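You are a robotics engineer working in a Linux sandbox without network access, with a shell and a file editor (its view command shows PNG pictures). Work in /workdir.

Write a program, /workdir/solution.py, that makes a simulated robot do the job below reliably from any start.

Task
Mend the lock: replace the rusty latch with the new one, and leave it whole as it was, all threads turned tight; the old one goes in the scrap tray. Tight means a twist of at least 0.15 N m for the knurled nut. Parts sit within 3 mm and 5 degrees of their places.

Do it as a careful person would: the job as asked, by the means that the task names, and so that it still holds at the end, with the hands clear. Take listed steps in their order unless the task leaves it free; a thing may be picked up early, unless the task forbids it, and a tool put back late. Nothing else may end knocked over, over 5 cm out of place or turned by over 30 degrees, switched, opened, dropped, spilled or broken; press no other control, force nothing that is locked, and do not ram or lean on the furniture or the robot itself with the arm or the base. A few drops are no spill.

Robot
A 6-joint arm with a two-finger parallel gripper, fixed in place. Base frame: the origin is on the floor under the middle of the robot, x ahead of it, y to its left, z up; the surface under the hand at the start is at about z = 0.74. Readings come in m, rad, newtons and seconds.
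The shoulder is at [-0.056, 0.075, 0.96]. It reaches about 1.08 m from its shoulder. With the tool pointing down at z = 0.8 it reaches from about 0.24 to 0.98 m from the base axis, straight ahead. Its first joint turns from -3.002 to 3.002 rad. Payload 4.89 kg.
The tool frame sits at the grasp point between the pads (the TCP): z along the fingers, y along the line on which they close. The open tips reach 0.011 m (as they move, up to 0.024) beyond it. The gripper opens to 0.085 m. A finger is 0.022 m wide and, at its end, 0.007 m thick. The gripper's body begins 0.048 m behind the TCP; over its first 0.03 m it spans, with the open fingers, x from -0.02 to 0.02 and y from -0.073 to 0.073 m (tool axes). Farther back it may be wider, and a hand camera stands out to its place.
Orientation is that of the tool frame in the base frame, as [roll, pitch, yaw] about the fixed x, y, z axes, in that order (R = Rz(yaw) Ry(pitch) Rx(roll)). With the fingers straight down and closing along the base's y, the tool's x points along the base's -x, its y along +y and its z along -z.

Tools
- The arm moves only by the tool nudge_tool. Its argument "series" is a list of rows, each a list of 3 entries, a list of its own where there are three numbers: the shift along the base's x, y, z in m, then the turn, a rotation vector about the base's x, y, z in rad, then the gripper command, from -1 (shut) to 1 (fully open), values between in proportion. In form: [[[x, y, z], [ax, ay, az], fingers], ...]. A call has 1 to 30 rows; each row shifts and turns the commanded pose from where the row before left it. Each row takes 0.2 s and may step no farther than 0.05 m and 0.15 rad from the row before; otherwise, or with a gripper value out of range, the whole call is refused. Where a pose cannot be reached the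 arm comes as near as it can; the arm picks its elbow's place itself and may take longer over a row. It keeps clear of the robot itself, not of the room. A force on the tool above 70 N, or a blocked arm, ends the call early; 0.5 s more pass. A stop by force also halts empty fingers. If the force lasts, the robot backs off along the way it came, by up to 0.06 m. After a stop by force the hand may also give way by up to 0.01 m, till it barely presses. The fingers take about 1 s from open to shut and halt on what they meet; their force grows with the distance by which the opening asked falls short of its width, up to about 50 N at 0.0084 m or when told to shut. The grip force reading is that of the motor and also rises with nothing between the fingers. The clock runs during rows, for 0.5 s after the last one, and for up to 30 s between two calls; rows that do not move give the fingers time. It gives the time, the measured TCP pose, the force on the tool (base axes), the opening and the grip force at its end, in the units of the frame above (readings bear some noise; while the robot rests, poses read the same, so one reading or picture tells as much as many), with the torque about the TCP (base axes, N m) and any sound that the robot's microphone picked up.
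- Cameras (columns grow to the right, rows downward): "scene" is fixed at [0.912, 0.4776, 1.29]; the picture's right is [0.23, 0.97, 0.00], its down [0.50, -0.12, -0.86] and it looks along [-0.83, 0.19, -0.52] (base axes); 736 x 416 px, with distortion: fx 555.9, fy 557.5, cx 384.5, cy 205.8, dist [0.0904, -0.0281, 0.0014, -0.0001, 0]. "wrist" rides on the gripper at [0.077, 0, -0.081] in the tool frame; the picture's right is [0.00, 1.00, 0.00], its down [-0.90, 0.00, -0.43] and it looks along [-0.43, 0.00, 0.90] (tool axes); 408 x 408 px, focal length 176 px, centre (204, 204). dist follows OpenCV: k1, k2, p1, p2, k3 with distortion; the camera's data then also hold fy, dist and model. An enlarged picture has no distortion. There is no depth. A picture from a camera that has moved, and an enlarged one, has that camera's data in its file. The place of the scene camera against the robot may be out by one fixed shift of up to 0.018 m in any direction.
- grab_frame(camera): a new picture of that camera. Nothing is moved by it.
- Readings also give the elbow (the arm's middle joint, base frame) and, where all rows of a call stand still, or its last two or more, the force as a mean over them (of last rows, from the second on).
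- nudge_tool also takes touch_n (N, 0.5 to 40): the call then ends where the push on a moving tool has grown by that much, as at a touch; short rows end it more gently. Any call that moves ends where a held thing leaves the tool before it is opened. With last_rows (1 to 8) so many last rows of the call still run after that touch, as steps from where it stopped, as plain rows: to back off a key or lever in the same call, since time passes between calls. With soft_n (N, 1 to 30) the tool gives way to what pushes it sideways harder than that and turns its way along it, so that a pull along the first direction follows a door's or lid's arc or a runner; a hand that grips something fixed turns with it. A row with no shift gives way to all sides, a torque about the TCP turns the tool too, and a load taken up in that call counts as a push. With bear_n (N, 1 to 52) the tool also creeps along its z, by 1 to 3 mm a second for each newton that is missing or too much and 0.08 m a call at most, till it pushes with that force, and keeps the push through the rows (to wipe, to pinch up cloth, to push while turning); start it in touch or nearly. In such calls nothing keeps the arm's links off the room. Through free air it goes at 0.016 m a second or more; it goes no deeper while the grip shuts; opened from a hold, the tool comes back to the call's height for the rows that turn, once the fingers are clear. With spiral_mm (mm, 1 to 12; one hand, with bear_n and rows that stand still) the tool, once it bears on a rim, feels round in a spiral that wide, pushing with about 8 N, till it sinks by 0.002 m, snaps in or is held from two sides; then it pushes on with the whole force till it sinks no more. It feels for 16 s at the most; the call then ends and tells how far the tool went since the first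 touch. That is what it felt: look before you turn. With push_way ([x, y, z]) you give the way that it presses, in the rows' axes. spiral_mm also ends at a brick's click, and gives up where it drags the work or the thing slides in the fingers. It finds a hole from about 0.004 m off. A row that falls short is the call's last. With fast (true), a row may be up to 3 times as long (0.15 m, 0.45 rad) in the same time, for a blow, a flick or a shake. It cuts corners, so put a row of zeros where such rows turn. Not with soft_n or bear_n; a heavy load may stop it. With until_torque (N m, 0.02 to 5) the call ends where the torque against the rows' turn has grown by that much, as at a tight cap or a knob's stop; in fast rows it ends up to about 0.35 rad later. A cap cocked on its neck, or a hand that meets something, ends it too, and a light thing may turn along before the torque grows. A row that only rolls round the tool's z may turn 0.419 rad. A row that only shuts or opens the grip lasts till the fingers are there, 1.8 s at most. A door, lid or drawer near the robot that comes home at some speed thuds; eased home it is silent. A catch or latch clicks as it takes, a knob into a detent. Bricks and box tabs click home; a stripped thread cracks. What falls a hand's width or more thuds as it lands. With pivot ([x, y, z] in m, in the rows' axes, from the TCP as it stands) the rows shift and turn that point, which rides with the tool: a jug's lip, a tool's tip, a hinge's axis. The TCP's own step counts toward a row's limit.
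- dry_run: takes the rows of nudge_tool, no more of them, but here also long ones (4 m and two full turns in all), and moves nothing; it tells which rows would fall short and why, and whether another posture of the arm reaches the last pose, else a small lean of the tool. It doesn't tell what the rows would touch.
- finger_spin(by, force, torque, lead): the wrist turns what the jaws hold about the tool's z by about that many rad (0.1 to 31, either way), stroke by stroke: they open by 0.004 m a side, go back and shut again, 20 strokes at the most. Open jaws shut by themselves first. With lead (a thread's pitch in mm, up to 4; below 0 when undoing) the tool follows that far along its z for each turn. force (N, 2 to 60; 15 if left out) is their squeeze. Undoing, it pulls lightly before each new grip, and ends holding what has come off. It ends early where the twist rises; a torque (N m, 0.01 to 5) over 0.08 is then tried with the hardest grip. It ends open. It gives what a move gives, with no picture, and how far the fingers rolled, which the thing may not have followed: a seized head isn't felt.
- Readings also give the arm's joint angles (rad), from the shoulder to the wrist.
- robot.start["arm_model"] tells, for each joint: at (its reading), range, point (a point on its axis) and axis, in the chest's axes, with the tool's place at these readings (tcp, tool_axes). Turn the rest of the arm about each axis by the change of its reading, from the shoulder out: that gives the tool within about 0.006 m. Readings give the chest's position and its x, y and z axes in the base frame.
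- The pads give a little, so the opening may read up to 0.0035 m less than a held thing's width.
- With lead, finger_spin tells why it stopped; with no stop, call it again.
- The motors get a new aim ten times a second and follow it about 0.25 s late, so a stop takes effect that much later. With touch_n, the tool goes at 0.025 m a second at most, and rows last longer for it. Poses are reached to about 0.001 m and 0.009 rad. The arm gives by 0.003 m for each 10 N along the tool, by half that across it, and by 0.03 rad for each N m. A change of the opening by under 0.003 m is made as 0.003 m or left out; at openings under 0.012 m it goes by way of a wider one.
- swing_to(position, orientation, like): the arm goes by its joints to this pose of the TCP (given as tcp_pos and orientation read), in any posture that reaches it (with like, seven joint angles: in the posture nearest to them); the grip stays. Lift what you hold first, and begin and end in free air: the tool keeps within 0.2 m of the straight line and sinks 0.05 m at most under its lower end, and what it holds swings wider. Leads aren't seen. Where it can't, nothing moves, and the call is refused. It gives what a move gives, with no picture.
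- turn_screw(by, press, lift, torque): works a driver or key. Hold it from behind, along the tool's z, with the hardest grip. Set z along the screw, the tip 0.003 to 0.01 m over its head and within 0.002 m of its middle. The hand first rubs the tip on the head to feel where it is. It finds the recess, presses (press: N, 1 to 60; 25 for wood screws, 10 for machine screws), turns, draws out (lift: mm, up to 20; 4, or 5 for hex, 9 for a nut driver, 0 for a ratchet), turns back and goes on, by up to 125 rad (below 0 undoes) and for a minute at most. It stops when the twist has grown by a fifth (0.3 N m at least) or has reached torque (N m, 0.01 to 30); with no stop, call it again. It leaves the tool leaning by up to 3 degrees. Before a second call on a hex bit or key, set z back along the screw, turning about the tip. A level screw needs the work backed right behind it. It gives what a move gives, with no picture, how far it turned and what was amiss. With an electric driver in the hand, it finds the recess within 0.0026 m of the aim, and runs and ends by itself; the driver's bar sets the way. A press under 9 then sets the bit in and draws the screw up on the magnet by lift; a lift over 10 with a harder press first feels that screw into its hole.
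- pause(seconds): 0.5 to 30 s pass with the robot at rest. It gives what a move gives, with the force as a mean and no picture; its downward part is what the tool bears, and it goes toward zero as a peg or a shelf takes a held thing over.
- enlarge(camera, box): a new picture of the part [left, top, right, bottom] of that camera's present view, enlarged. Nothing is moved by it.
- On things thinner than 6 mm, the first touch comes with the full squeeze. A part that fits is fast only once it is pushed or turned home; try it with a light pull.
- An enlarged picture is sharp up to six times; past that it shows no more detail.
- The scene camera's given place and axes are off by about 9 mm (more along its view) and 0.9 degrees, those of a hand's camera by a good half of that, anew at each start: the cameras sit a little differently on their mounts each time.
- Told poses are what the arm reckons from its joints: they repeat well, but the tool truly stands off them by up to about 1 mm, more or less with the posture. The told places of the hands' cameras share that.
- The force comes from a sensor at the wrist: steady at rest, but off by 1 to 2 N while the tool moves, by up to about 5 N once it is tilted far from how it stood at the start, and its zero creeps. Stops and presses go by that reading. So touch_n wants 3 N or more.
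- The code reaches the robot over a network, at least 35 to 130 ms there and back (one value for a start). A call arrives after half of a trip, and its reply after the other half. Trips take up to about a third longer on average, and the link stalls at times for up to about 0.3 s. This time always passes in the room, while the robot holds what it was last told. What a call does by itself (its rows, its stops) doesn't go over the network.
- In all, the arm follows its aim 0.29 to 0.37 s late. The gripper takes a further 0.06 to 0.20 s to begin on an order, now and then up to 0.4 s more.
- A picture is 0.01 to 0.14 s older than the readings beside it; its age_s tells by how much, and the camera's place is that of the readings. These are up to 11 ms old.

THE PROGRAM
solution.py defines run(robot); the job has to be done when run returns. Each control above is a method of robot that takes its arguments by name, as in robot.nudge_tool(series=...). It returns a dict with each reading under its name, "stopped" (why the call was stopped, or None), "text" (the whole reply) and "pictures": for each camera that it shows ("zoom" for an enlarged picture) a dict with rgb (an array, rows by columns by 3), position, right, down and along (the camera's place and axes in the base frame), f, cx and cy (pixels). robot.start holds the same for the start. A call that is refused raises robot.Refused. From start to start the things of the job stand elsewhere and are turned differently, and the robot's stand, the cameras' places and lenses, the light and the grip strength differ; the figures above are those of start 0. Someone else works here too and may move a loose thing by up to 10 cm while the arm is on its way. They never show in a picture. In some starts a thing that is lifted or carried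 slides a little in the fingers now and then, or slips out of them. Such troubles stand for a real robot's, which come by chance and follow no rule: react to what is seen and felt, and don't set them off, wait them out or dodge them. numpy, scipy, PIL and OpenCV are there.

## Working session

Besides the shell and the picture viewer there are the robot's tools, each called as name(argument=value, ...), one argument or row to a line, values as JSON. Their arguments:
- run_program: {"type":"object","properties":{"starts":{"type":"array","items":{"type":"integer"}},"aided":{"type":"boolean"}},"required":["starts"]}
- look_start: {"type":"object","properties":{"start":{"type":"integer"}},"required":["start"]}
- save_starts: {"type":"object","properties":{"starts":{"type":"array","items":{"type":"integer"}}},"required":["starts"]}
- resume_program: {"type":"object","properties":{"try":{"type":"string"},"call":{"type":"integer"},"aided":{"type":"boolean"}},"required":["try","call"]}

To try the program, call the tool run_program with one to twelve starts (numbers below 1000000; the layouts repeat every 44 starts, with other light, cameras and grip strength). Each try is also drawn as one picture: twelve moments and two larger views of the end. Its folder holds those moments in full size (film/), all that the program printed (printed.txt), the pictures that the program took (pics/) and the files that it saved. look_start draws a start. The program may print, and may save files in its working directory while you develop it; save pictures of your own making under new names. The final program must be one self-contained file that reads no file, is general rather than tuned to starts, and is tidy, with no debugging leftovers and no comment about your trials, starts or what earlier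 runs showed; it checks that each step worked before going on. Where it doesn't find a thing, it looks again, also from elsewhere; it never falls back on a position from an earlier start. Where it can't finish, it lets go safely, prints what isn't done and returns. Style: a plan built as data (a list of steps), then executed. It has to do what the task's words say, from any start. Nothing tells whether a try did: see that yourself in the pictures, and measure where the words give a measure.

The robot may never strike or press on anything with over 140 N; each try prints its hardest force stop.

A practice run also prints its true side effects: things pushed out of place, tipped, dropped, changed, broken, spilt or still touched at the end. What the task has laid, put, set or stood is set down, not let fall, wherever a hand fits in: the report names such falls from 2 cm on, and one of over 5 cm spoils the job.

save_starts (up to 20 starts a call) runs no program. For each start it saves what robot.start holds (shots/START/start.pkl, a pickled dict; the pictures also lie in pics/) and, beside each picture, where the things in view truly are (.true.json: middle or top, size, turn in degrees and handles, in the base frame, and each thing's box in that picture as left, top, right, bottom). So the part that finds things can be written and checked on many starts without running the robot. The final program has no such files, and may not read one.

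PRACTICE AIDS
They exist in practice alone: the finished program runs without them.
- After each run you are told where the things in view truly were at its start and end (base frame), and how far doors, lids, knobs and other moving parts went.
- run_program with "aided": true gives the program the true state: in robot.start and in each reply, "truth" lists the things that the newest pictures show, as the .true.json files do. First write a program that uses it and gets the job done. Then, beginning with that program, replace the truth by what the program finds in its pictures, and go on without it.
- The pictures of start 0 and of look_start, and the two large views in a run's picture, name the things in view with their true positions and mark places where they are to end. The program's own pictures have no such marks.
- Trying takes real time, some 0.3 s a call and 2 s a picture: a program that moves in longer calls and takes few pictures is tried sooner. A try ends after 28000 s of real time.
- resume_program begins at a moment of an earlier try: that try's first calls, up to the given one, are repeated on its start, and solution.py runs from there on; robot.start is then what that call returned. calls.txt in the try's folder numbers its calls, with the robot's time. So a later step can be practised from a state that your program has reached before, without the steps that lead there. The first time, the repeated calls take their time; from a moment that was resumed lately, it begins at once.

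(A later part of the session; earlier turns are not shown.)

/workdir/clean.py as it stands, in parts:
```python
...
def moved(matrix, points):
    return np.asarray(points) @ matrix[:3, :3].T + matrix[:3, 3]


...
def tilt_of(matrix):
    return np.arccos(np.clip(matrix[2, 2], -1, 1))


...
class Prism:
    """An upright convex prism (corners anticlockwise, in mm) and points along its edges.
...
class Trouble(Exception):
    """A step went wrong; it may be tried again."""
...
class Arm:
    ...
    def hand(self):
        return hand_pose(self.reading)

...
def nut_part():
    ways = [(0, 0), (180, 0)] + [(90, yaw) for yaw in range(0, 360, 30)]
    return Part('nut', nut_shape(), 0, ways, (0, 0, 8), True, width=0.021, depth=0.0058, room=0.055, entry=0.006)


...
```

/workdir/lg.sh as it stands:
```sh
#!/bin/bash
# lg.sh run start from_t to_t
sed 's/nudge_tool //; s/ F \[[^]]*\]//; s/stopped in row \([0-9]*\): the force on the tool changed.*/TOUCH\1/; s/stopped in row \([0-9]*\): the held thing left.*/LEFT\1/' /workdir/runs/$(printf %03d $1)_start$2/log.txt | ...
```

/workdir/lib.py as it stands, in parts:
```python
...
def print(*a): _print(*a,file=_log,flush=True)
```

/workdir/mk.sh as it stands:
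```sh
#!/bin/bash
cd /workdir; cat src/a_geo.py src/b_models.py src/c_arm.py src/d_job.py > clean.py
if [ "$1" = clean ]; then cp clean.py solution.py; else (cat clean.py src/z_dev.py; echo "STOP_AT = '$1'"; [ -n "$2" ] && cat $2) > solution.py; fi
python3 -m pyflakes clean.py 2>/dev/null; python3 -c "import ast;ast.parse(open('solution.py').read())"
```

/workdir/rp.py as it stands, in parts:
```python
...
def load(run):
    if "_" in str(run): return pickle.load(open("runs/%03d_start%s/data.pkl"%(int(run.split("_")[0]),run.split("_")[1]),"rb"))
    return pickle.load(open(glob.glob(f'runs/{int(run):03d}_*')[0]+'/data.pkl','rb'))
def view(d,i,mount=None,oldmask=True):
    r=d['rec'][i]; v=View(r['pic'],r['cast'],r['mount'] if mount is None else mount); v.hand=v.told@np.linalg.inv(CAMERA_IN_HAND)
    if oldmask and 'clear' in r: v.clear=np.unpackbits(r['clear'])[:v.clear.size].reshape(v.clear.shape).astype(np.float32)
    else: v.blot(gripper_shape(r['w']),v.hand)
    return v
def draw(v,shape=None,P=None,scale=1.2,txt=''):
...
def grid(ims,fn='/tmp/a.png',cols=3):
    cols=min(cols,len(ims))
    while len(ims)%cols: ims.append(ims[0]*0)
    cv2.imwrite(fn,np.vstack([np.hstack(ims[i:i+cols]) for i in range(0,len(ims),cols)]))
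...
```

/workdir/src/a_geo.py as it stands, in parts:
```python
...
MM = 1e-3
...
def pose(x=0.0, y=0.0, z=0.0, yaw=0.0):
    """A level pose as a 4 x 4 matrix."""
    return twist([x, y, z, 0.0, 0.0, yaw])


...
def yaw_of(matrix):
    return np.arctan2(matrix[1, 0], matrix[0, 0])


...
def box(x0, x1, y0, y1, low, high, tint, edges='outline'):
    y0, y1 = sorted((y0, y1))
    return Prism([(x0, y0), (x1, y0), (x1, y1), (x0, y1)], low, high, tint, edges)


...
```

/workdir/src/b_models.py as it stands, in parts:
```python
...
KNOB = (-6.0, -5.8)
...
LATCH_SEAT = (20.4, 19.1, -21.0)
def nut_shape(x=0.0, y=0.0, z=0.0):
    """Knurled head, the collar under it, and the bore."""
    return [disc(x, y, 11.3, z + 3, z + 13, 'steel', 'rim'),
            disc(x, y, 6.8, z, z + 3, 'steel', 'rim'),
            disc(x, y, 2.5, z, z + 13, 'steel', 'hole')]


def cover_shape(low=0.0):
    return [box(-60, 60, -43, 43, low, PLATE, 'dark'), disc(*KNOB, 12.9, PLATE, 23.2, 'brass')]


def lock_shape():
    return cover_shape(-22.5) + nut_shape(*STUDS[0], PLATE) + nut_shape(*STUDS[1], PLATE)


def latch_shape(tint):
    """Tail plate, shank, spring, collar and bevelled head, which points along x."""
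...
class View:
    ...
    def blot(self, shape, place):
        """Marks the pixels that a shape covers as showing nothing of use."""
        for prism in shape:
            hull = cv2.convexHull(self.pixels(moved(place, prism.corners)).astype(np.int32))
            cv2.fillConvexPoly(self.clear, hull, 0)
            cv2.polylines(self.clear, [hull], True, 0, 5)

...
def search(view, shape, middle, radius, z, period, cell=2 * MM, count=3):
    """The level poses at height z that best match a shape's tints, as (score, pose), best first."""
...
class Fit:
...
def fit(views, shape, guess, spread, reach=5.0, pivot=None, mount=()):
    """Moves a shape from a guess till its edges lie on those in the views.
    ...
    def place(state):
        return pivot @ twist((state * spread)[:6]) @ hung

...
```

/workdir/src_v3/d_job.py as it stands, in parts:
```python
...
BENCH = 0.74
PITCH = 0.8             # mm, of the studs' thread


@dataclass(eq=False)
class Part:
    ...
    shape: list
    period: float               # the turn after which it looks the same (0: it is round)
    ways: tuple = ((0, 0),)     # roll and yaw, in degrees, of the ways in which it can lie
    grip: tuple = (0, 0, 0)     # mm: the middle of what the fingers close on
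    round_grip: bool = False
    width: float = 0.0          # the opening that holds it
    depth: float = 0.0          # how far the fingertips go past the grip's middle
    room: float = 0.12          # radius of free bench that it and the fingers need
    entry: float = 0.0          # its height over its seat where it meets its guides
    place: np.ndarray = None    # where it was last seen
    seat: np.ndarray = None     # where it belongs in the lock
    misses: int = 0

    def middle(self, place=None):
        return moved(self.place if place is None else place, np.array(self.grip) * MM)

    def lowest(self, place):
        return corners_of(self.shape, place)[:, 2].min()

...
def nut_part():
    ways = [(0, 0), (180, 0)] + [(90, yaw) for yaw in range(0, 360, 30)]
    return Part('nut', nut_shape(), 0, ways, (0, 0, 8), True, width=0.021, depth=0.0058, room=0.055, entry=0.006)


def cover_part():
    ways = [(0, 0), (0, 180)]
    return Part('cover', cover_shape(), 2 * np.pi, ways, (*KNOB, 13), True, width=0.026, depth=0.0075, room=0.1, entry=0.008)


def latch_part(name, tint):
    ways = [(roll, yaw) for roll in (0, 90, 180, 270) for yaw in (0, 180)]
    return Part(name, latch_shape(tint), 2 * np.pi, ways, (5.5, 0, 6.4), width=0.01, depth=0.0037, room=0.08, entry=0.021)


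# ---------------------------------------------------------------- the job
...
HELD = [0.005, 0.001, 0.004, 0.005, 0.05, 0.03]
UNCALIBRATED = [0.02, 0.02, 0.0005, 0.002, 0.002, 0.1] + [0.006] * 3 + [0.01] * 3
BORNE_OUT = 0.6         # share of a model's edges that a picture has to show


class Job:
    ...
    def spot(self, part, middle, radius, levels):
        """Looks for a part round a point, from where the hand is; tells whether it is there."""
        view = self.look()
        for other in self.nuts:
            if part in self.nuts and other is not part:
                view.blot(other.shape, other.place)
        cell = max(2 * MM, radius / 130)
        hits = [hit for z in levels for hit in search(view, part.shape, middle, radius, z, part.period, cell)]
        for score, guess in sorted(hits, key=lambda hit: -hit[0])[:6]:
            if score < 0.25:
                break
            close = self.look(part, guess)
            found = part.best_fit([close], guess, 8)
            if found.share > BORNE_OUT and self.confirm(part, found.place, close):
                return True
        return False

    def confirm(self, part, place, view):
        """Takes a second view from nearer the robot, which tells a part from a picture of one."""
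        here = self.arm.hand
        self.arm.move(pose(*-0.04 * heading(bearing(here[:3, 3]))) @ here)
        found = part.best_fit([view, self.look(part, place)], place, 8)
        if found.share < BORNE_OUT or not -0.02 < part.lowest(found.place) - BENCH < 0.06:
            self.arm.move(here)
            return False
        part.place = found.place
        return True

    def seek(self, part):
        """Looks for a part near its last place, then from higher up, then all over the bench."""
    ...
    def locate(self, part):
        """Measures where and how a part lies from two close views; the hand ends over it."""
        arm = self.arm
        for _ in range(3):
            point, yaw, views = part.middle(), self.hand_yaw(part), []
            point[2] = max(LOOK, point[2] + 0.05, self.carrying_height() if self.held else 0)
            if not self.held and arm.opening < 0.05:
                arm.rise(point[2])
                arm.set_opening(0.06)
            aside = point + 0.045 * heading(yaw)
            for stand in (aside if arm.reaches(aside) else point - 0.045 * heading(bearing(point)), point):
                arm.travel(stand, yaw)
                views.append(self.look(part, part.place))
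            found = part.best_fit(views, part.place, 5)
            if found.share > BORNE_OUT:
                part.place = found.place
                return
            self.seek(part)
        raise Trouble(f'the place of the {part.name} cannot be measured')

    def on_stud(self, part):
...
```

```bash
cd /workdir && python3 - <<'EOF'
p='/workdir/src/d_job.py'; s=open(p).read()
s=s.replace('''    entry: float = 0.0          # its height over its seat where it meets its guides
''','''    entry: float = 0.0          # its height over its seat where it meets its guides
    proof: float = BORNE_OUT    # share of its edges that tells it from other things
''')
s=s.replace('''PITCH = 0.8             # mm, of the studs' thread
''','''PITCH = 0.8             # mm, of the studs' thread
BORNE_OUT = 0.6         # share of a model's edges that a picture has to show
''',1)
s=s.replace('''[0.01] * 3
BORNE_OUT = 0.6         # share of a model's edges that a picture has to show
''','''[0.01] * 3
''')
s=s.replace('''    return Part('nut', nut_shape(), 0, ways, (0, 0, 8), True, width=0.021, depth=0.0058, room=0.055, entry=0.006)
''','''    return Part('nut', nut_shape(), 0, ways, (0, 0, 8), round_grip=True,
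                width=0.021, depth=0.0058, room=0.055, entry=0.006, proof=0.72)
''')
s=s.replace('''    ways = [(0, 0), (0, 180)]
    return Part('cover', cover_shape(), 2 * np.pi, ways, (*KNOB, 13), True, width=0.026, depth=0.0075, room=0.1, entry=0.008)
''','''    return Part('cover', cover_shape(), 2 * np.pi, [(0, 0), (0, 180)], (*KNOB, 13), round_grip=True,
                width=0.026, depth=0.0075, room=0.1, entry=0.008)
''')
s=s.replace('''    return Part(name, latch_shape(tint), 2 * np.pi, ways, (5.5, 0, 6.4), width=0.01, depth=0.0037, room=0.08, entry=0.021)
''','''    return Part(name, latch_shape(tint), 2 * np.pi, ways, (5.5, 0, 6.4),
                width=0.01, depth=0.0037, room=0.08, entry=0.021)
''')
s=s.replace("if found.share > BORNE_OUT and self.confirm(","if found.share > part.proof and self.confirm(")
s=s.replace("if found.share < BORNE_OUT or not -0.02 <","if found.share < part.proof or not -0.02 <")
s=s.replace('''        """Measures where and how a part lies from two close views; the hand ends over it."""
        arm = self.arm
        for _ in range(3):''','''        """Measures where and how a part lies from two close views, or else as a search finds it."""
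        arm = self.arm
        for _ in range(3):''')
s=s.replace('''            if found.share > BORNE_OUT:
                part.place = found.place
                return
            self.seek(part)
        raise Trouble(f'the place of the {part.name} cannot be measured')
''','''            if found.share > part.proof:
                part.place = found.place
                return
            self.seek(part)
''')
open(p,'w').write(s)
EOF
./mk.sh; cat > ev2.py <<'EOF'
import sys
from rp import *
from multiprocessing import Pool
PARTS={'nut':nut_part,'cover':cover_part}
def one(run):
    d=load(run); out=[]
    cal=[f for f in d['fits'] if f['who']=='calibrate'][:6]; mount=np.zeros(6); level=cal[0]['guess']
    for f in cal:
        vs=[view(d,i,mount) for i in f['ids']]
        r=fit(vs,lock_shape(),level,UNCALIBRATED,12,mount=mount); mount=r.mount; level=pose(*r.place[:2,3],level[2,3],yaw_of(r.place))
    o=cal[-1]['out']; s=f"{run} cal {o[1]:.2f}->{r.share:.2f} d{np.round((r.place[:3,3]-o[0][:3,3])*1e3,2)} dm{np.round((mount-o[2])*1e3,1)}\n    "
    for f in d['fits']:
        if f['who']=='inspect' and f['name'] in PARTS:
            part=PARTS[f['name']](); v=view(d,f['ids'][0])
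            r=fit([v],part.shape,f['guess'],HELD,pivot=v.hand@pose(*part.middle(np.linalg.inv(v.hand)@f['guess'])))
            e=v.hand[:3,:3].T@(r.place[:3,3]-f['out'][0][:3,3])*1e3
            s+=f"{f['name'][0]} {r.share:.2f} {e[0]:.1f},{e[2]:.1f}; "
    return s
if __name__=='__main__':
    with Pool(2,maxtasksperchild=1) as p: print('\n'.join(p.map(one,sys.argv[1:],1)))
EOF
python3 ev2.py 27_45 27_46 27_48 27_50 27_51 27_53 27_55 27_56 26_29
```

```text
27_45 cal 0.90->0.89 d[-0.    0.    0.01] dm[ 0.   0.  -0.   0.1  0.  -0.1]
    n 0.97 0.5,-0.6; n 1.00 1.2,-1.3; c 0.98 -0.0,-0.0; c 0.93 -0.0,-0.0; n 0.98 1.6,-1.7; n 1.00 0.7,-0.8; 
27_46 cal 0.87->0.86 d[-0.   -0.    0.01] dm[ 0.   0.1 -0.   0.3 -0.1  0. ]
    n 0.82 0.9,-1.1; n 0.97 0.9,-1.1; c 0.97 -0.0,-0.0; c 0.96 -0.0,-0.0; n 0.79 1.3,-1.6; n 0.53 2.2,1.4; n 1.00 -1.0,1.2; n 0.94 1.8,-2.0; n 0.97 0.8,-1.0; 
27_48 cal 0.89->0.89 d[-0. -0. -0.] dm[-0.   0.  -0.   0.1  0.1  0.2]
    n 0.97 1.2,-1.4; n 1.00 0.4,-0.6; c 0.97 -0.0,0.0; c 0.96 0.0,-0.0; n 0.97 1.6,-1.8; n 0.97 1.0,-1.2; 
27_50 cal 0.89->0.88 d[-0.    0.    0.02] dm[-0.   0.  -0.1  0.1  0.  -0.1]
    n 0.95 0.9,-1.0; n 0.97 0.5,-0.6; c 0.98 -0.0,-0.0; c 0.99 -0.0,0.0; n 0.92 1.1,-1.2; n 0.99 1.1,-1.2; 
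27_51 cal 0.89->0.88 d[ 0.  0. -0.] dm[ 0.   0.  -0.   0.1 -0.1 -0.3]
    n 0.97 1.7,-2.0; n 1.00 1.3,-1.5; c 0.98 -0.0,-0.0; c 0.90 -0.0,-0.0; n 0.97 1.4,-1.6; n 0.91 0.9,-1.0; 
27_53 cal 0.84->0.83 d[-0.   -0.    0.01] dm[ 0.   0.  -0.   0.  -0.1  0.4]
    n 0.94 -0.2,0.2; n 0.95 1.5,-1.5; c 0.97 -0.0,-0.0; c 0.87 0.0,-0.0; n 0.96 1.1,-1.0; n 1.00 1.0,-1.0; 
27_55 cal 0.87->0.86 d[ 0.    0.   -0.01] dm[ 0.   0.  -0.   0.1 -0.1 -0.2]
    n 0.97 0.8,-0.9; n 1.00 1.0,-1.1; c 0.98 -0.0,-0.0; c 0.93 -0.0,-0.0; n 0.97 1.0,-1.1; n 0.94 0.8,-0.9; 
27_56 cal 0.86->0.86 d[ 0.01 -0.   -0.04] dm[-0.   0.   0.   0.2 -0.   0.1]
    n 1.00 1.0,-1.3; n 1.00 1.4,-1.6; c 0.98 -0.0,-0.0; c 0.81 0.0,0.1; n 0.89 1.2,-1.4; n 0.95 1.0,-1.2; 
26_29 cal 0.90->0.89 d[-0.    0.01 -0.  ] dm[-0.   0.  -0.   0.1  0.1 -0.5]
    n 0.94 1.1,-1.3; n 0.97 0.0,-0.1; c 0.99 -0.0,-0.0; c 0.92 -0.0,-0.1; n 0.90 1.0,-1.1; n 0.91 1.0,-1.0; 
```

```bash
cd /workdir && cat > ev3.py <<'EOF'
import sys
from rp import *
import clean
def mk(n1,r1,n2,r2):
    def dsc(r,n,lo,hi,e):
        a=np.linspace(0,2*np.pi,n,endpoint=False); return Prism(np.c_[r*np.cos(a),r*np.sin(a)],lo,hi,'steel',e)
    return [dsc(r1,n1,3,13,'rim'),dsc(6.8,27,0,3,'rim'),dsc(r2,n2,0,13,'hole')]
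V={'old':mk(32,11.3,32,2.5),'new':mk(45,11.3,10,2.5),'11.15':mk(45,11.15,10,2.62),'11.1/16':mk(45,11.15,16,2.55),'11.2/32':mk(45,11.2,32,2.5)}
E={k:[] for k in V}; G=[]
for run in '26_3 26_5 26_10 26_29 21_14 21_26 21_30 21_37 21_42 21_8 21_29'.split():
    d=load(run)
    for f in d['fits']:
        if f['who']=='inspect' and f['name']=='nut' and tilt_of(f['out'][0])<.2:
            v=view(d,f['ids'][0]); tr=[t for t in d['rec'][f['ids'][0]]['truth'] if 'nut' in t['name']]
            c=np.array(min(tr,key=lambda t:np.linalg.norm(t['centre']-f['out'][0][:3,3]))['centre'])
            part=nut_part()
            G.append(v.hand[:3,:3].T@(moved(f['guess'],[0,0,.0065])-c)*1e3)
            for k,sh in V.items():
                r=fit([v],sh,f['guess'],HELD,pivot=v.hand@pose(*part.middle(np.linalg.inv(v.hand)@f['guess'])))
                E[k].append(v.hand[:3,:3].T@(moved(r.place,[0,0,.0065])-c)*1e3)
print(c,len(G)); print('guess',np.median(G,0),np.std(G,0))
for k in V: print(k,np.mean(E[k],0),np.std(E[k],0),np.abs(E[k]).max(0))
EOF
python3 ev3.py
```

```text
[0.5  0.8  0.82] 44
guess [-0.08  0.11  0.52] [0.9  0.55 1.36]
old [-0.55  0.1   0.84] [0.92 0.58 0.87] [2.66 1.3  2.93]
new [ 0.58  0.08 -0.46] [0.83 0.59 0.77] [2.31 1.34 1.65]
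11.15 [-0.03  0.08  0.34] [0.8  0.58 0.71] [1.79 1.27 2.08]
11.1/16 [-0.19  0.08  0.53] [0.8  0.58 0.72] [1.92 1.28 2.34]
11.2/32 [-0.48  0.1   0.82] [0.81 0.58 0.78] [2.07 1.32 2.97]
```

```bash
cd /workdir && sed -i 's/disc(x, y, 11.3, z + 3/disc(x, y, 11.15, z + 3/; s/disc(x, y, 2.5, z, z + 13/disc(x, y, 2.6, z, z + 13/' src/b_models.py && ./mk.sh && python3 ev.py | grep -v sect && python3 ev2.py 27_45 27_46 27_53 26_29
```

```text
true spot 13
    share 0.82(180,1) 0.87(180,-1) 0.90(89,2) 0.92(89,1) 0.93(89,3) 0.94(180,-2) 0.98(1,-1) 1.00(0,-2) 1.00(1,-1) 1.00(0,-1)
true confirm 14
    share 0.82(179,-0) 0.85(179,0) 0.85(91,1) 0.86(91,0) 0.86(178,1) 0.90(91,-0) 0.90(90,2) 0.98(0,-2) 0.98(1,-0) 0.98(1,-0)
true locate 117
    share 0.81(91,-0) 0.82(90,-0) 0.82(92,-3) 0.83(91,-2) 0.83(179,-1) 0.83(91,-0) 0.84(90,0) 0.85(179,-0) 0.85(179,0) 0.85(91,-0)
false spot 76
    share 0.66(89,14) 0.65(1,-12) 0.65(89,15) 0.65(89,41) 0.64(2,-12) 0.63(89,15) 0.63(89,15) 0.63(90,46) 0.62(89,48) 0.62(3,-5)
false confirm 64
    share 0.62(89,5) 0.61(89,39) 0.60(89,36) 0.60(89,41) 0.58(89,40) 0.58(88,39) 0.58(89,35) 0.58(89,38) 0.58(88,36) 0.56(89,42)
false locate 1
    share 0.17(1,-1)
moved [np.float64(0.6), np.float64(0.6), np.float64(0.61), np.float64(0.71), np.float64(0.74), np.float64(0.79), np.float64(0.82), np.float64(0.88), np.float64(0.89), np.float64(0.92)]
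27_45 cal 0.90->0.89 d[-0.01  0.01  0.01] dm[ 0.   0.  -0.  -0.  -0.  -0.3]
    n 0.97 -0.0,0.1; n 1.00 0.6,-0.6; c 0.98 -0.0,-0.0; c 0.93 -0.0,-0.0; n 0.98 1.0,-0.9; n 0.97 0.3,-0.1; 
27_46 cal 0.87->0.87 d[-0.01  0.   -0.  ] dm[ 0.   0.   0.   0.2 -0.  -0.4]
    n 0.82 0.6,-0.7; n 0.97 0.6,-0.5; c 0.97 -0.0,-0.0; c 0.96 -0.0,-0.0; n 0.77 0.7,-0.8; n 0.46 1.9,1.8; n 1.00 -1.1,1.5; n 0.97 1.1,-1.1; n 1.00 0.3,-0.2; 
27_53 cal 0.84->0.83 d[-0.    0.02  0.  ] dm[-0.   0.  -0.   0.1  0.1  0.4]
    n 0.97 -0.7,0.8; n 0.97 0.6,-0.5; c 0.97 -0.0,-0.0; c 0.87 0.0,-0.0; n 0.97 0.5,-0.3; n 1.00 0.3,-0.2; 
26_29 cal 0.90->0.89 d[ 0.    0.01 -0.  ] dm[ 0.   0.  -0.   0.1  0.  -0.1]
    n 1.00 0.1,-0.0; n 0.97 -0.3,0.4; c 0.99 -0.0,-0.0; c 0.92 -0.0,-0.1; n 0.93 0.6,-0.5; n 0.94 0.4,-0.3; 
```

```bash
cd /workdir && for r in 27_45 27_46 27_48 27_50 27_51 27_53 27_55 27_56 26_29 26_10; do echo "== $r"; a=${r%_*}; b=${r#*_}; awk '/STEP fit the new/{p=1} /STEP screw the first/{p=0} p' runs/0${a}_start$b/log.txt | grep "inspect\|TROUBLE\|locate" | sed 's/^ *//; s/  */ /g; s/ T\[.*//' | awk '{printf "%s ", $3=="inspect"? "i" : $2=="TROUBLE" ? "TROUBLE" : "L"} END {print ""}'; done; W=150 ./lg.sh 27 51 500 900
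```

```text
== 27_45
L i i i i i L L i L 
== 27_46
L i L L i L 
== 27_48
L i L L i L 
== 27_50
L i L L i L 
== 27_51
L i i i i i i i i i TROUBLE L i L L i L 
== 27_53
L i L L i L 
== 27_55
L i L L i L 
== 27_56
L i L L i L 
== 26_29
L i i i L L i L 
== 26_10
L i i L L i L 
500.5 84 finger_spin [449.5 646.6 824. ] w 0.022 it has come off its thread and is still held ['fingers rolled: -9.425']
502.8 86 [449.4 646.5 833. ] w 0.022 
507.3 fit#16 inspect nut [28] 1.00 (265.5 439.1 810.0 | -1.3 0.8 149.4) hand (-1.9 0.2 -27.1 | -1.3 0.9 -54.9) 
513.7 91 [261.5 438. 769.4] w 0.022 TOUCH23
530.3 fit#17 locate nut [29, 30] 1.00 (261.8 438.0 740.1 | 0.7 -0.1 149.4) 
530.3 STEP lift the cover off call 100 cpu 12
536.1 fit#18 locate cover [31, 32] 0.93 (406.5 650.0 781.9 | 0.2 0.2 0.2) 
541.2 107 [400.7 643.7 837. ] w 0.0408 
542.4 align 2 [-0.8, 0.2, 3.8] [0.5, -0.4, -5.1]
545.5 111 [399.9 644.2 811.5] w 0.0408 
548.6 113 [399.6 644. 823.2] w 0.026 
552.7 115 [386.9 431.9 841. ] w 0.0 LEFT11
552.7 TROUBLE it left the fingers
555.3 116 pause [386.9 431.9 840.8] w 0.0 
562.7 fit#19 locate cover [35, 36] 0.29 (389.9 433.8 739.9 | 0.0 0.1 177.3) 
569.9 search 37 0.86@0.389,0.446 0.32@0.237,0.528 0.31@0.273,0.554
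569.9 search 37 0.73@0.383,0.444 0.39@0.381,0.422 0.28@0.247,0.514
569.9 search 37 0.64@0.371,0.426 0.50@0.391,0.434 0.29@0.351,0.550
569.9 fit#20 spot cover [38] 0.98 (390.4 447.2 740.0 | -0.3 0.0 -2.7) 
572.0 fit#21 confirm cover [38, 39] 0.97 (390.4 447.3 740.3 | -0.4 0.3 -2.7) 
578.4 fit#22 locate cover [40, 41] 0.95 (390.7 447.5 740.5 | 0.1 0.2 -2.7) 
585.9 138 [383.8 442.3 795.9] w 0.0408 
585.9 align 1 [0.1, -0.5, 3.8] [0.1, -0.5, 3.8]
589.0 140 [383.9 442.5 769.8] w 0.0408 
592.1 142 [384.1 441.7 781.6] w 0.026 
595.8 fit#23 inspect cover [43] 0.98 (394.3 439.2 811.1 | 0.3 0.4 -2.8) hand (6.3 6.3 -29.6 | 0.1 0.2 0.0) 
602.7 147 [388. 431.3 769.8] w 0.026 TOUCH26
612.7 fit#24 locate cover [44, 45] 0.96 (394.7 437.1 740.2 | 0.1 0.1 -2.7) 
612.7 STEP put the rusty latch in the scrap tray call 155 cpu 15
617.6 fit#25 locate rusty latch [46, 47] 0.93 (427.2 668.9 760.5 | 0.9 -0.2 0.3) 
621.2 fit#26 locate rusty latch [48, 49] 0.91 (426.9 668.7 761.2 | 0.4 0.5 0.3) 
628.2 166 [432.6 668. 814. ] w 0.0148 
628.2 align 1 [-0.4, 0.0, 3.6] [-0.4, 0.0, 3.6]
631.4 168 [432.7 668.1 787.8] w 0.0148 
634.5 170 [432.5 668.1 806.7] w 0.0 LEFT7
634.5 TROUBLE it left the fingers
637.0 171 pause [432.5 668. 806.6] w 0.0 
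645.1 fit#27 locate rusty latch [51, 52] 0.92 (427.2 668.5 759.9 | 0.6 -0.8 0.2) 
648.5 fit#28 locate rusty latch [53, 54] 0.95 (426.9 668.3 761.2 | 0.6 0.6 0.1) 
655.6 185 [432.4 667.9 814.6] w 0.0152 
658.1 align 3 [-0.3, -0.5, 2.8] [0.1, 0.6, 2.7]
661.3 191 [431.9 666.9 787.5] w 0.0152 
665.0 193 [432.6 666.8 811.4] w 0.01 
672.9 fit#29 locate scrap tray [58, 59] 0.82 (163.0 694.7 738.0 | -0.3 2.1 1.4) 
675.4 fit#30 inspect rusty latch [60] 1.00 (164.0 695.4 811.7 | 0.1 -1.4 1.6) hand (-5.2 0.2 -25.8 | 0.0 -1.6 0.4) 
681.8 204 [170.1 694.4 771.3] w 0.01 TOUCH23
691.6 fit#31 locate scrap tray [61, 62] 0.96 (163.4 694.1 739.6 | -0.2 0.2 1.0) 
694.8 fit#32 locate rusty latch [63, 64] 0.97 (164.3 694.6 743.6 | 1.4 -0.4 2.1) 
694.8 STEP fit the new latch call 216 cpu 19
699.5 fit#33 locate new latch [65, 66] 0.94 (223.3 544.4 739.2 | 1.3 0.1 -165.7) 
707.6 223 [217.8 543.3 792.4] w 0.0252 
707.6 align 1 [-0.5, -0.4, 0.4] [-0.5, -0.4, 0.4]
710.8 225 [217.9 543.5 766.4] w 0.0252 
714.7 227 [217.9 543.4 790.3] w 0.01 
726.2 fit#34 inspect new latch [68] 1.00 (427.0 669.7 809.4 | -0.0 1.5 0.5) hand (5.2 0.3 -28.5 | -0.0 1.7 -179.8) 
730.4 233 [431.6 669.3 814. ] w 0.01 
734.1 align 4 [-1.0, -0.4, 5.1] [-0.5, 0.2, 5.3]
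735.6 241 [431.2 668.7 806.8] w 0.01 TOUCH4
736.7 242 [430.9 668.4 805.3] w 0.01 TOUCH3
740.0 fit#35 inspect new latch [73] 0.89 (425.8 668.4 812.2 | 0.0 4.1 1.1) hand (5.6 0.9 -28.9 | 0.1 4.5 -179.1) 
744.9 247 [430.7 670.6 814.7] w 0.01 
749.9 align 5 [-0.9, -1.1, 3.4] [0.3, -0.4, 2.9]
751.3 257 [428.8 669.8 807.8] w 0.01 TOUCH4
752.4 258 [428.8 669.7 807.8] w 0.01 TOUCH3
756.1 fit#36 inspect new latch [79] 0.89 (425.5 669.3 815.5 | 0.4 5.2 0.7) hand (5.7 0.9 -28.6 | 0.2 5.2 -179.0) 
761.2 263 [430.6 670. 814.3] w 0.01 
764.9 align 4 [-0.8, -0.5, 3.8] [-0.1, 0.4, 2.9]
766.3 271 [430.2 669. 808.3] w 0.01 TOUCH4
767.5 272 [430.4 669.2 807.1] w 0.01 TOUCH3
771.2 fit#37 inspect new latch [84] 0.89 (423.7 670.2 815.1 | 0.5 5.7 0.5) hand (5.8 1.1 -29.3 | 0.3 5.5 -178.6) 
776.0 277 [429.7 671. 814.7] w 0.01 
781.0 align 5 [-0.6, -0.7, -1.9] [-0.3, 0.2, -2.1]
782.6 287 [429.8 671.2 808.1] w 0.01 TOUCH5
783.7 288 [429.5 670.9 808.1] w 0.01 TOUCH3
787.6 fit#38 inspect new latch [90] 0.89 (424.2 668.9 816.0 | 0.3 5.5 0.1) hand (5.8 0.9 -29.3 | 0.3 5.4 -178.9) 
792.6 293 [429.5 669.6 814.7] w 0.01 
797.6 align 5 [-0.1, -0.8, 3.8] [-0.1, -0.6, -4.7]
799.0 303 [429.6 669.8 810.9] w 0.01 TOUCH4
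800.1 304 [429.5 669.8 810.7] w 0.01 TOUCH3
803.6 fit#39 inspect new latch [96] 0.91 (423.8 670.0 814.5 | 0.4 2.7 -0.3) hand (5.2 0.6 -31.1 | 0.3 2.6 -179.2) 
808.2 309 [429.8 669.3 816.5] w 0.01 
809.5 align 2 [-0.5, -0.1, 2.0] [0.2, -0.2, 2.1]
811.1 313 [428.7 669. 808. ] w 0.01 TOUCH5
812.2 314 [428.6 669. 807.7] w 0.01 TOUCH3
815.7 fit#40 inspect new latch [99] 0.92 (420.8 668.7 813.6 | 0.5 5.3 0.8) hand (10.8 0.9 -31.0 | 0.4 5.2 -179.0) 
820.5 319 [436.5 668.8 817.2] w 0.01 
824.3 align 4 [-1.4, -0.1, 4.3] [-0.2, 0.2, 3.8]
826.0 327 [435.2 668.4 807.4] w 0.01 TOUCH5
827.3 328 [435.6 668.6 805.3] w 0.01 TOUCH4
828.5 329 [435.4 668.5 804.1] w 0.01 TOUCH3
832.2 fit#41 inspect new latch [104] 0.94 (427.3 671.2 815.9 | 0.8 9.9 0.7) hand (9.2 0.8 -32.4 | 0.6 10.3 -178.4) 
837.0 fit#42 inspect new latch [105] 1.00 (576.1 414.4 820.8 | 0.6 11.3 -53.1) hand (9.2 0.4 -32.0 | 0.6 11.1 -178.9) 
843.7 337 [580.8 406.9 777.3] w 0.0 LEFT21
843.7 TROUBLE it left the fingers
846.3 338 pause [580.9 407. 777.2] w 0.0 
863.1 fit#43 locate new latch [106, 107] 0.81 (579.4 404.8 738.7 | 1.5 -0.3 -62.9) 
879.3 350 [582.6 400. 791.2] w 0.0248 
880.5 align 2 [-1.1, -0.7, 4.9] [0.1, 0.6, -4.4]
883.6 354 [580.8 398.8 765.5] w 0.0248 
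887.5 356 [581.1 399.3 789.7] w 0.01 
893.6 fit#44 inspect new latch [110] 1.00 (426.1 669.2 810.7 | 0.4 2.8 0.8) hand (7.2 0.7 -26.9 | 0.1 2.4 -179.3) 
898.0 361 [433.2 669.2 812.5] w 0.01 
```

```bash
cd /workdir && grep "calibrate lock" runs/027_start51/log.txt | tail -1; grep "calibrate lock" runs/027_start45/log.txt | tail -1; awk '/STEP put the rusty/{p=1} /STEP put the cover/{p=0} p' runs/027_start45/log.txt | sed 's/nudge_tool //; s/stopped in row \([0-9]*\): the force on the tool changed.*/TOUCH\1/; s/^ *//; s/  */ /g' | cut -c1-140; W=150 ./lg.sh 27 51 895 925; python3 rp.py 27_51:46,47,73,79,104,110
```

```text
  39.7   fit#7 calibrate lock [8, 9] 0.89 (406.3 649.9 782.0 | -0.2 -0.0 0.3) mount [-3.1 -0.3 -1.6  1.9 -0.9 -6.7] 
  42.1   fit#7 calibrate lock [8, 9] 0.90 (405.7 749.9 782.0 | -0.1 -0.0 0.2) mount [ 6.3 -4.7 -1.7 -5.3  2.8  7. ] 
582.3 STEP put the rusty latch in the scrap tray call 126 cpu 13
587.3 fit#21 locate rusty latch [38, 39] 0.96 (426.6 768.9 760.9 | -0.1 0.2 0.1) 
591.1 fit#22 locate rusty latch [40, 41] 0.96 (426.6 769.0 761.0 | -0.1 0.6 -0.0) 
598.9 137 [432.5 768.9 813.8] w 0.0151 F [-0.3, -0.1, 1.1] 
600.3 align 2 [-1.1, -0.8, -7.2] [0.5, -0.2, 1.1]
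603.8 141 [431.4 768.2 787.6] w 0.0151 F [-0.4, -0.3, 1.1] 
607.9 143 [431.4 768.3 811.1] w 0.01 F [-0.1, 0.2, -1.3] 
619.0 fit#23 locate scrap tray [44, 45] 0.98 (270.6 679.0 739.6 | -0.1 0.1 103.8) 
621.7 fit#24 inspect rusty latch [46] 1.00 (271.3 680.8 811.3 | -0.2 0.2 104.1) hand (-5.2 0.2 -26.8 | -0.0 0.1 -0.0) 
628.8 154 [269. 686.6 770.5] w 0.01 F [-0.3, -0.3, 0.9] TOUCH24
639.5 fit#25 locate scrap tray [47, 48] 0.99 (270.8 679.1 739.5 | -0.1 0.2 103.8) 
643.1 fit#26 locate rusty latch [49, 50] 1.00 (270.6 681.6 743.1 | 0.4 -0.4 103.6) 
643.1 STEP fit the new latch call 166 cpu 15
648.3 fit#27 locate new latch [51, 52] 0.90 (104.0 709.3 738.7 | -0.0 0.3 -69.8) 
656.9 173 [106.2 703.9 790.6] w 0.0252 F [0.2, 0.1, 1.1] 
656.9 align 1 [-0.3, 0.1, -3.1] [-0.3, 0.1, -3.1]
660.1 175 [106.4 704.4 765.5] w 0.0252 F [0.1, 0.3, 1.5] 
664.0 177 [106.4 704. 789.7] w 0.01 F [-0.3, 0.2, -0.9] 
670.7 fit#28 inspect new latch [54] 1.00 (426.9 769.6 812.5 | -0.2 0.2 -0.1) hand (4.9 0.1 -25.4 | 0.0 0.1 179.8) 
675.4 182 [430.2 769. 810.2] w 0.01 F [-0.2, 0.0, 0.2] 
678.3 align 3 [0.8, 0.6, -4.3] [-0.0, -0.4, 4.7]
679.8 188 [430.9 770. 807.2] w 0.01 F [0.7, 0.5, 1.5] TOUCH4
681.1 189 [430.8 769.8 807.2] w 0.01 F [0.6, 0.2, 2.3] TOUCH3
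684.4 fit#29 inspect new latch [58] 1.00 (426.6 767.9 810.2 | -0.2 0.3 0.4) hand (5.0 0.1 -25.4 | 0.1 0.2 179.8) 
688.9 194 [431. 769.9 810.2] w 0.01 F [0.4, -0.1, -0.1] 
694.6 align 5 [-0.2, -0.5, -4.5] [-0.3, -0.5, -4.4]
696.2 204 [431.3 770.2 807.1] w 0.01 F [0.0, 0.2, 2.0] TOUCH4
697.4 205 [431.2 770.2 807. ] w 0.01 F [0.5, -0.2, 2.2] TOUCH3
700.7 fit#30 inspect new latch [64] 1.00 (426.4 769.6 811.4 | 0.3 -0.2 -0.1) hand (4.9 0.1 -25.2 | 0.1 -0.1 179.8) 
705.3 210 [432.4 768.6 810.5] w 0.01 F [-0.1, -0.4, 0.0] 
706.7 align 2 [-1.1, 0.9, -3.8] [0.3, 0.2, -3.6]
708.2 214 [431.2 769.6 807.3] w 0.01 F [-0.2, 0.3, 1.6] TOUCH4
709.4 215 [431.3 769.7 807.3] w 0.01 F [0.2, 0.3, 2.0] TOUCH3
712.8 fit#31 inspect new latch [67] 1.00 (426.4 769.1 810.6 | 0.0 0.1 0.1) hand (4.9 0.1 -25.3 | 0.2 -0.2 179.8) 
717.2 220 [430.9 771. 810.4] w 0.01 F [-0.5, -0.2, -0.5] 
721.6 align 4 [-0.6, -0.8, 1.5] [-0.4, -0.4, 4.4]
723.2 228 [431.3 770.7 807. ] w 0.01 F [0.3, 0.2, 1.3] TOUCH4
724.4 229 [431.4 770.8 807. ] w 0.01 F [0.1, 0.3, 1.6] TOUCH3
727.7 fit#32 inspect new latch [72] 1.00 (426.7 767.8 811.0 | 0.1 -0.1 0.5) hand (5.0 0.1 -25.3 | 0.2 -0.1 179.9) 
732.3 234 [430.8 768.8 810.6] w 0.01 F [0.3, 0.2, -0.1] 
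733.8 align 2 [-0.1, 0.0, -5.1] [-0.1, -0.3, 3.4]
737.5 238 [430.9 768.8 786.5] w 0.01 F [0.8, 0.0, 1.5] TOUCH14
756.4 fit#33 locate new latch [75, 76] 0.92 (426.5 768.6 760.5 | -0.3 0.1 -0.1) 
898.0 361 [433.2 669.2 812.5] w 0.01 
900.4 align 3 [-0.9, 0.0, 6.1] [0.2, 0.2, -2.8]
903.6 367 [431.9 669.1 788.8] w 0.01 TOUCH13
921.6 fit#45 locate new latch [114, 115] 0.88 (427.5 669.5 760.4 | -0.2 0.2 -0.1) 
921.6 STEP put the cover back call 376 cpu 23
```

View /tmp/a.png

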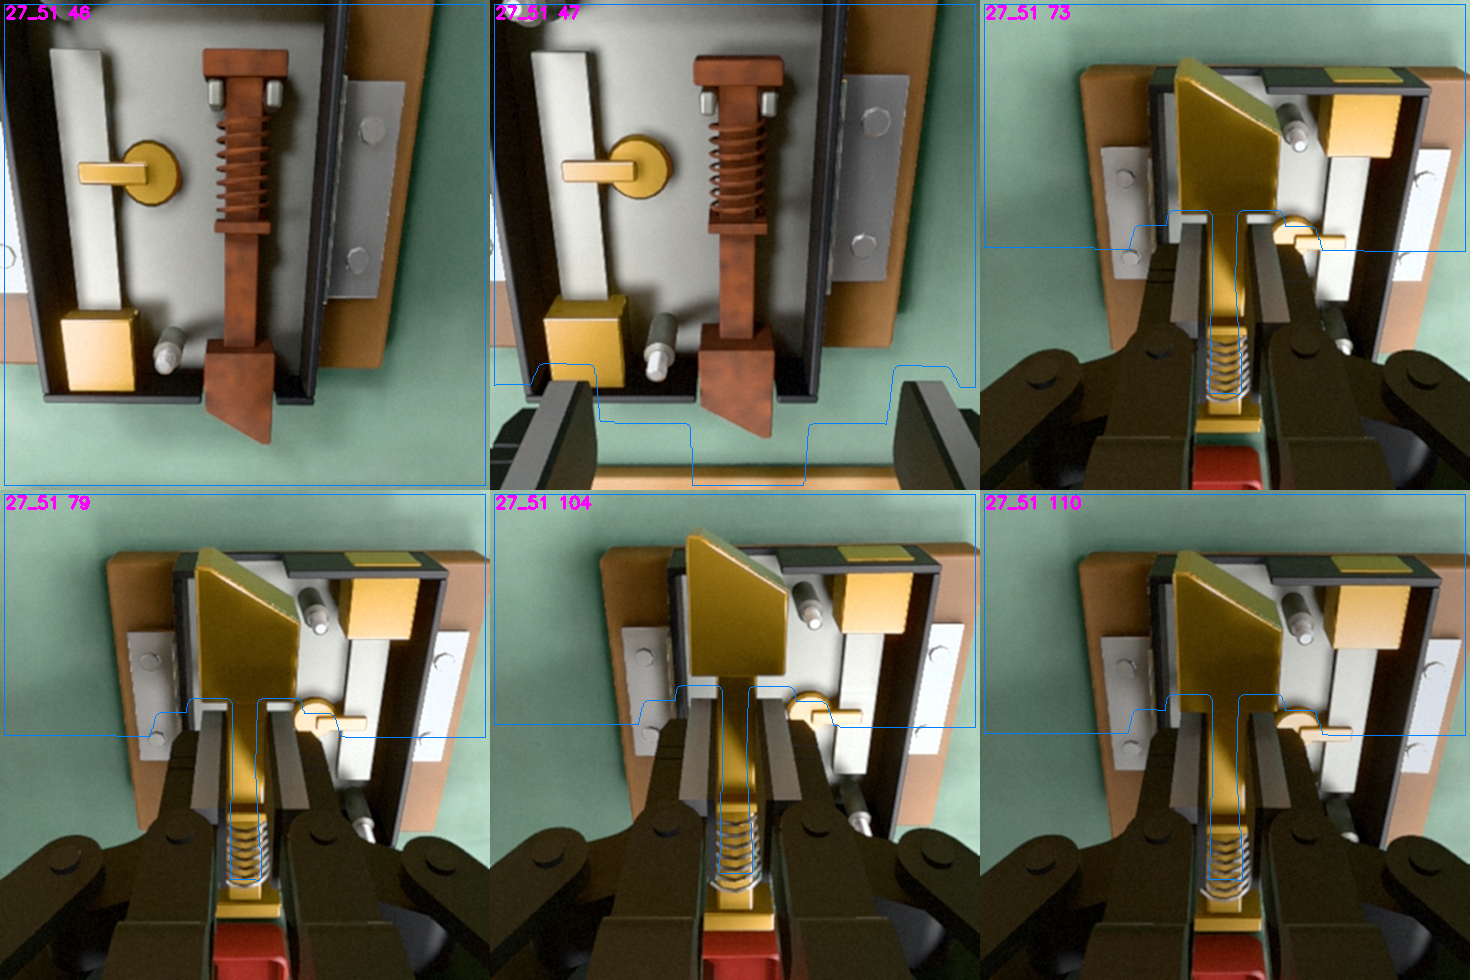

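```bash
cd /workdir && cat > ins.py <<'EOF'
import re,glob,sys
for fn in sorted(sum((glob.glob(f'runs/{r}_*/log.txt') for r in sys.argv[1:]),[])):
    t=open(fn).read()
    m=re.search(r'STEP fit the new latch(.*?)STEP put the cover',t,re.S)
    if not m: continue
    out=[]; cur=None
    for l in m.group(1).split('\n'):
        if 'inspect' in l:
            h=re.search(r'hand \(([-\d. ]+)\| ([-\d. ]+)\)',l); p=list(map(float,h.group(1).split())); a=list(map(float,h.group(2).split()))
            cur=dict(rev=abs(a[2])>90,z=761-p[2],pitch=a[1],al=None,end=None); out.append(cur)
        elif cur and 'align' in l: cur['al']=eval(l[l.rindex('['):])
        elif cur and 'nudge_tool' in l: cur['end']=float(re.search(r'\[ *([-\d. ]+)\]',l).group(1).split()[2])-cur['z']
        elif 'locate' in l: cur=None
    print(fn[5:-8],'REV' if out and out[0]['rev'] else '   ',' '.join(f"{c['end']:.0f}({c['al'][0]},{c['al'][1]},{c['al'][2]:.0f})" for c in out if c['al'] and c['end'] is not None))
EOF
python3 ins.py 020 021 026 027; python3 - <<'EOF'
import pickle
d=pickle.load(open('/workdir/shots/0/start.pkl','rb')); print(d['arm_model']['range'] if 'range' in d['arm_model'] else d['arm_model'])
EOF
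```

```text
[[-2.96706, 2.96706], [-1.65806, 1.95477], [0.0, 0.0], [0.03491, 2.86234], [-1.15192, 4.76475], [-2.96706, 2.96706], [-3.05433, 3.05433]]Traceback (most recent call last):
  File "/workdir/ins.py", line 11, in <module>
    elif cur and 'align' in l: cur['al']=eval(l[l.rindex('['):])
                                         ~~~~^^^^^^^^^^^^^^^^^^^
  File "<string>", line 1
    [-0.3, 0.2, 2.7]]
                    ^
SyntaxError: unmatched ']'
```

```bash
cd /workdir && sed -i "s/eval(l\[l.rindex('\['):\])/eval(l[l.rindex('['):].replace(']]',']'))/" ins.py && python3 ins.py 020 021 026 027
```

```text
020_start0 REV 2(-0.3,0.2,3)
020_start14     -0(-0.2,-0.1,-5)
020_start30 REV 1(-0.1,0.3,1)
020_start34     -0(-0.3,0.1,-2)
020_start37     -1(-0.1,-0.2,-0)
020_start38 REV 0(0.1,0.1,1)
020_start39 REV -0(-0.1,0.0,-3)
021_start14     0(-0.2,-0.0,1)
021_start26     2(-0.5,-0.1,-0)
021_start29     15(0.1,0.4,2) 1(-0.1,0.3,-4) 14(0.3,0.3,3) 1(0.2,-0.5,-1) 14(-0.2,0.2,2) 22(-0.5,-0.1,-3) 23(0.4,-0.0,-1) 15(-0.1,-0.2,0) 14(0.3,-0.1,-2) 2(0.2,0.3,0)
021_start3 REV 0(-0.1,-0.4,-0)
021_start30 REV -0(-0.3,-0.1,-1)
021_start37     -1(0.2,-0.0,-1)
021_start42     -1(0.6,-0.1,1)
021_start8 REV 15(0.3,-0.1,2) 1(0.2,-0.0,1)
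026_start10 REV 13(-0.4,0.1,4) 1(0.2,0.0,4)
026_start29     14(0.5,-0.2,-0) 21(-0.1,-0.6,2) 1(0.1,-0.6,2)
026_start3 REV -0(0.4,0.5,6)
026_start5     0(-0.2,-0.2,-1)
027_start45 REV 21(-0.0,-0.4,5) 21(-0.3,-0.5,-4) 21(0.3,0.2,-4) 21(-0.4,-0.4,4) 0(-0.1,-0.3,3)
027_start46     1(0.1,-0.2,-0)
027_start48     0(-0.1,0.1,-1)
027_start50 REV -0(-0.2,-0.1,2)
027_start51 REV 16(-0.5,0.2,5) 18(0.3,-0.4,3) 18(-0.1,0.4,3) 18(-0.3,0.2,-2) 20(-0.1,-0.6,-5) 16(0.2,-0.2,2) 12(-0.2,0.2,4) 1(0.2,0.2,-3)
027_start53     -1(-0.0,0.4,0)
027_start55 REV 0(0.5,0.4,-1)
027_start56 REV 0(-0.4,0.3,1)
```

```bash
cd /workdir && cat > ev4.py <<'EOF'
import sys
from rp import *
case=[box(-60,60,-43,43,-22.5,0,'dark')]
ims=[]
for run in sys.argv[1:]:
    d=load(run); cal=[f for f in d['fits'] if f['who']=='calibrate'][-1]['out'][0]; level=pose(*cal[:2,3],.782,yaw_of(cal))
    s=''
    for f in d['fits']:
        if f['who']=='inspect' and f['name']=='new latch' and np.linalg.norm(f['out'][0][:2,3]-level[:2,3])<.05:
            v=view(d,f['ids'][0]); v.blot(latch_shape('brass'),f['out'][0])
            r=fit([v],case,level,[.002,.002,.0003,.002,.002,.01],3)
            e=np.linalg.inv(level)@r.place; m=(moved(r.place,np.array(LATCH_SEAT)*MM)-moved(level,np.array(LATCH_SEAT)*MM))*1e3
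            if not s: ims.append(draw(v,case,r.place,txt=run)); s='REV ' if abs(yaw_of(v.hand))>1.5 else '    '
            s+=f"[{r.share:.2f} {m[0]:.1f} {m[1]:.1f} {yaw_of(e)*1e3:.0f}] "
    print(run,s[:150])
grid(ims[:6])
EOF
python3 ev4.py 27_45 27_51 26_29 27_46 26_10 27_53 27_48 27_50 27_55 27_56 26_3 26_5 21_8 21_29 21_30 21_14
```

```text
27_45 REV [0.81 -0.4 -0.2 -4] [0.81 0.0 -0.1 -7] [0.76 -0.1 -0.0 -6] [0.82 -0.2 -0.1 -4] [0.83 -0.2 -0.3 -6] 
27_51 REV [0.77 0.2 -0.0 -7] [0.83 -0.1 -0.3 -6] [0.83 0.2 -0.1 -7] [0.85 -0.2 -0.2 -6] [0.81 0.1 0.1 -6] [0.83 -0.1 -0.2 -5] [0.77 0.0 -0.3 -8] [0.84 0.0 -
26_29     [0.90 0.0 0.1 -1] [0.83 0.0 -0.0 -2] [0.87 0.0 -0.1 -2] 
27_46     [0.85 0.0 0.2 -2] 
26_10 REV [0.79 -0.0 0.5 -7] [0.73 -0.1 0.4 -4] 
27_53     [0.69 0.2 0.6 -8] 
27_48     [0.76 0.1 0.2 -3] 
27_50 REV [0.61 -0.3 0.4 -7] 
27_55 REV [0.76 -0.2 0.2 -8] 
27_56 REV [0.65 -0.0 0.2 -6] 
26_3 REV [0.76 0.2 0.1 -6] 
26_5     [0.67 0.0 -0.0 -2] 
21_8 REV [0.76 -0.3 -0.1 -7] [0.77 -0.5 -0.2 -7] 
21_29     [0.91 0.0 0.0 -2] [0.93 0.0 0.0 -1] [0.94 0.0 0.1 -1] [0.90 0.0 0.1 -1] [0.91 0.0 -0.1 -2] [0.87 0.0 -0.2 -1] [0.93 0.0 -0.0 -2] [0.88 0.0 -0.1 -1
21_30 REV [0.76 0.1 0.3 -1] 
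21_14     [0.87 0.1 -0.1 -3] 
```

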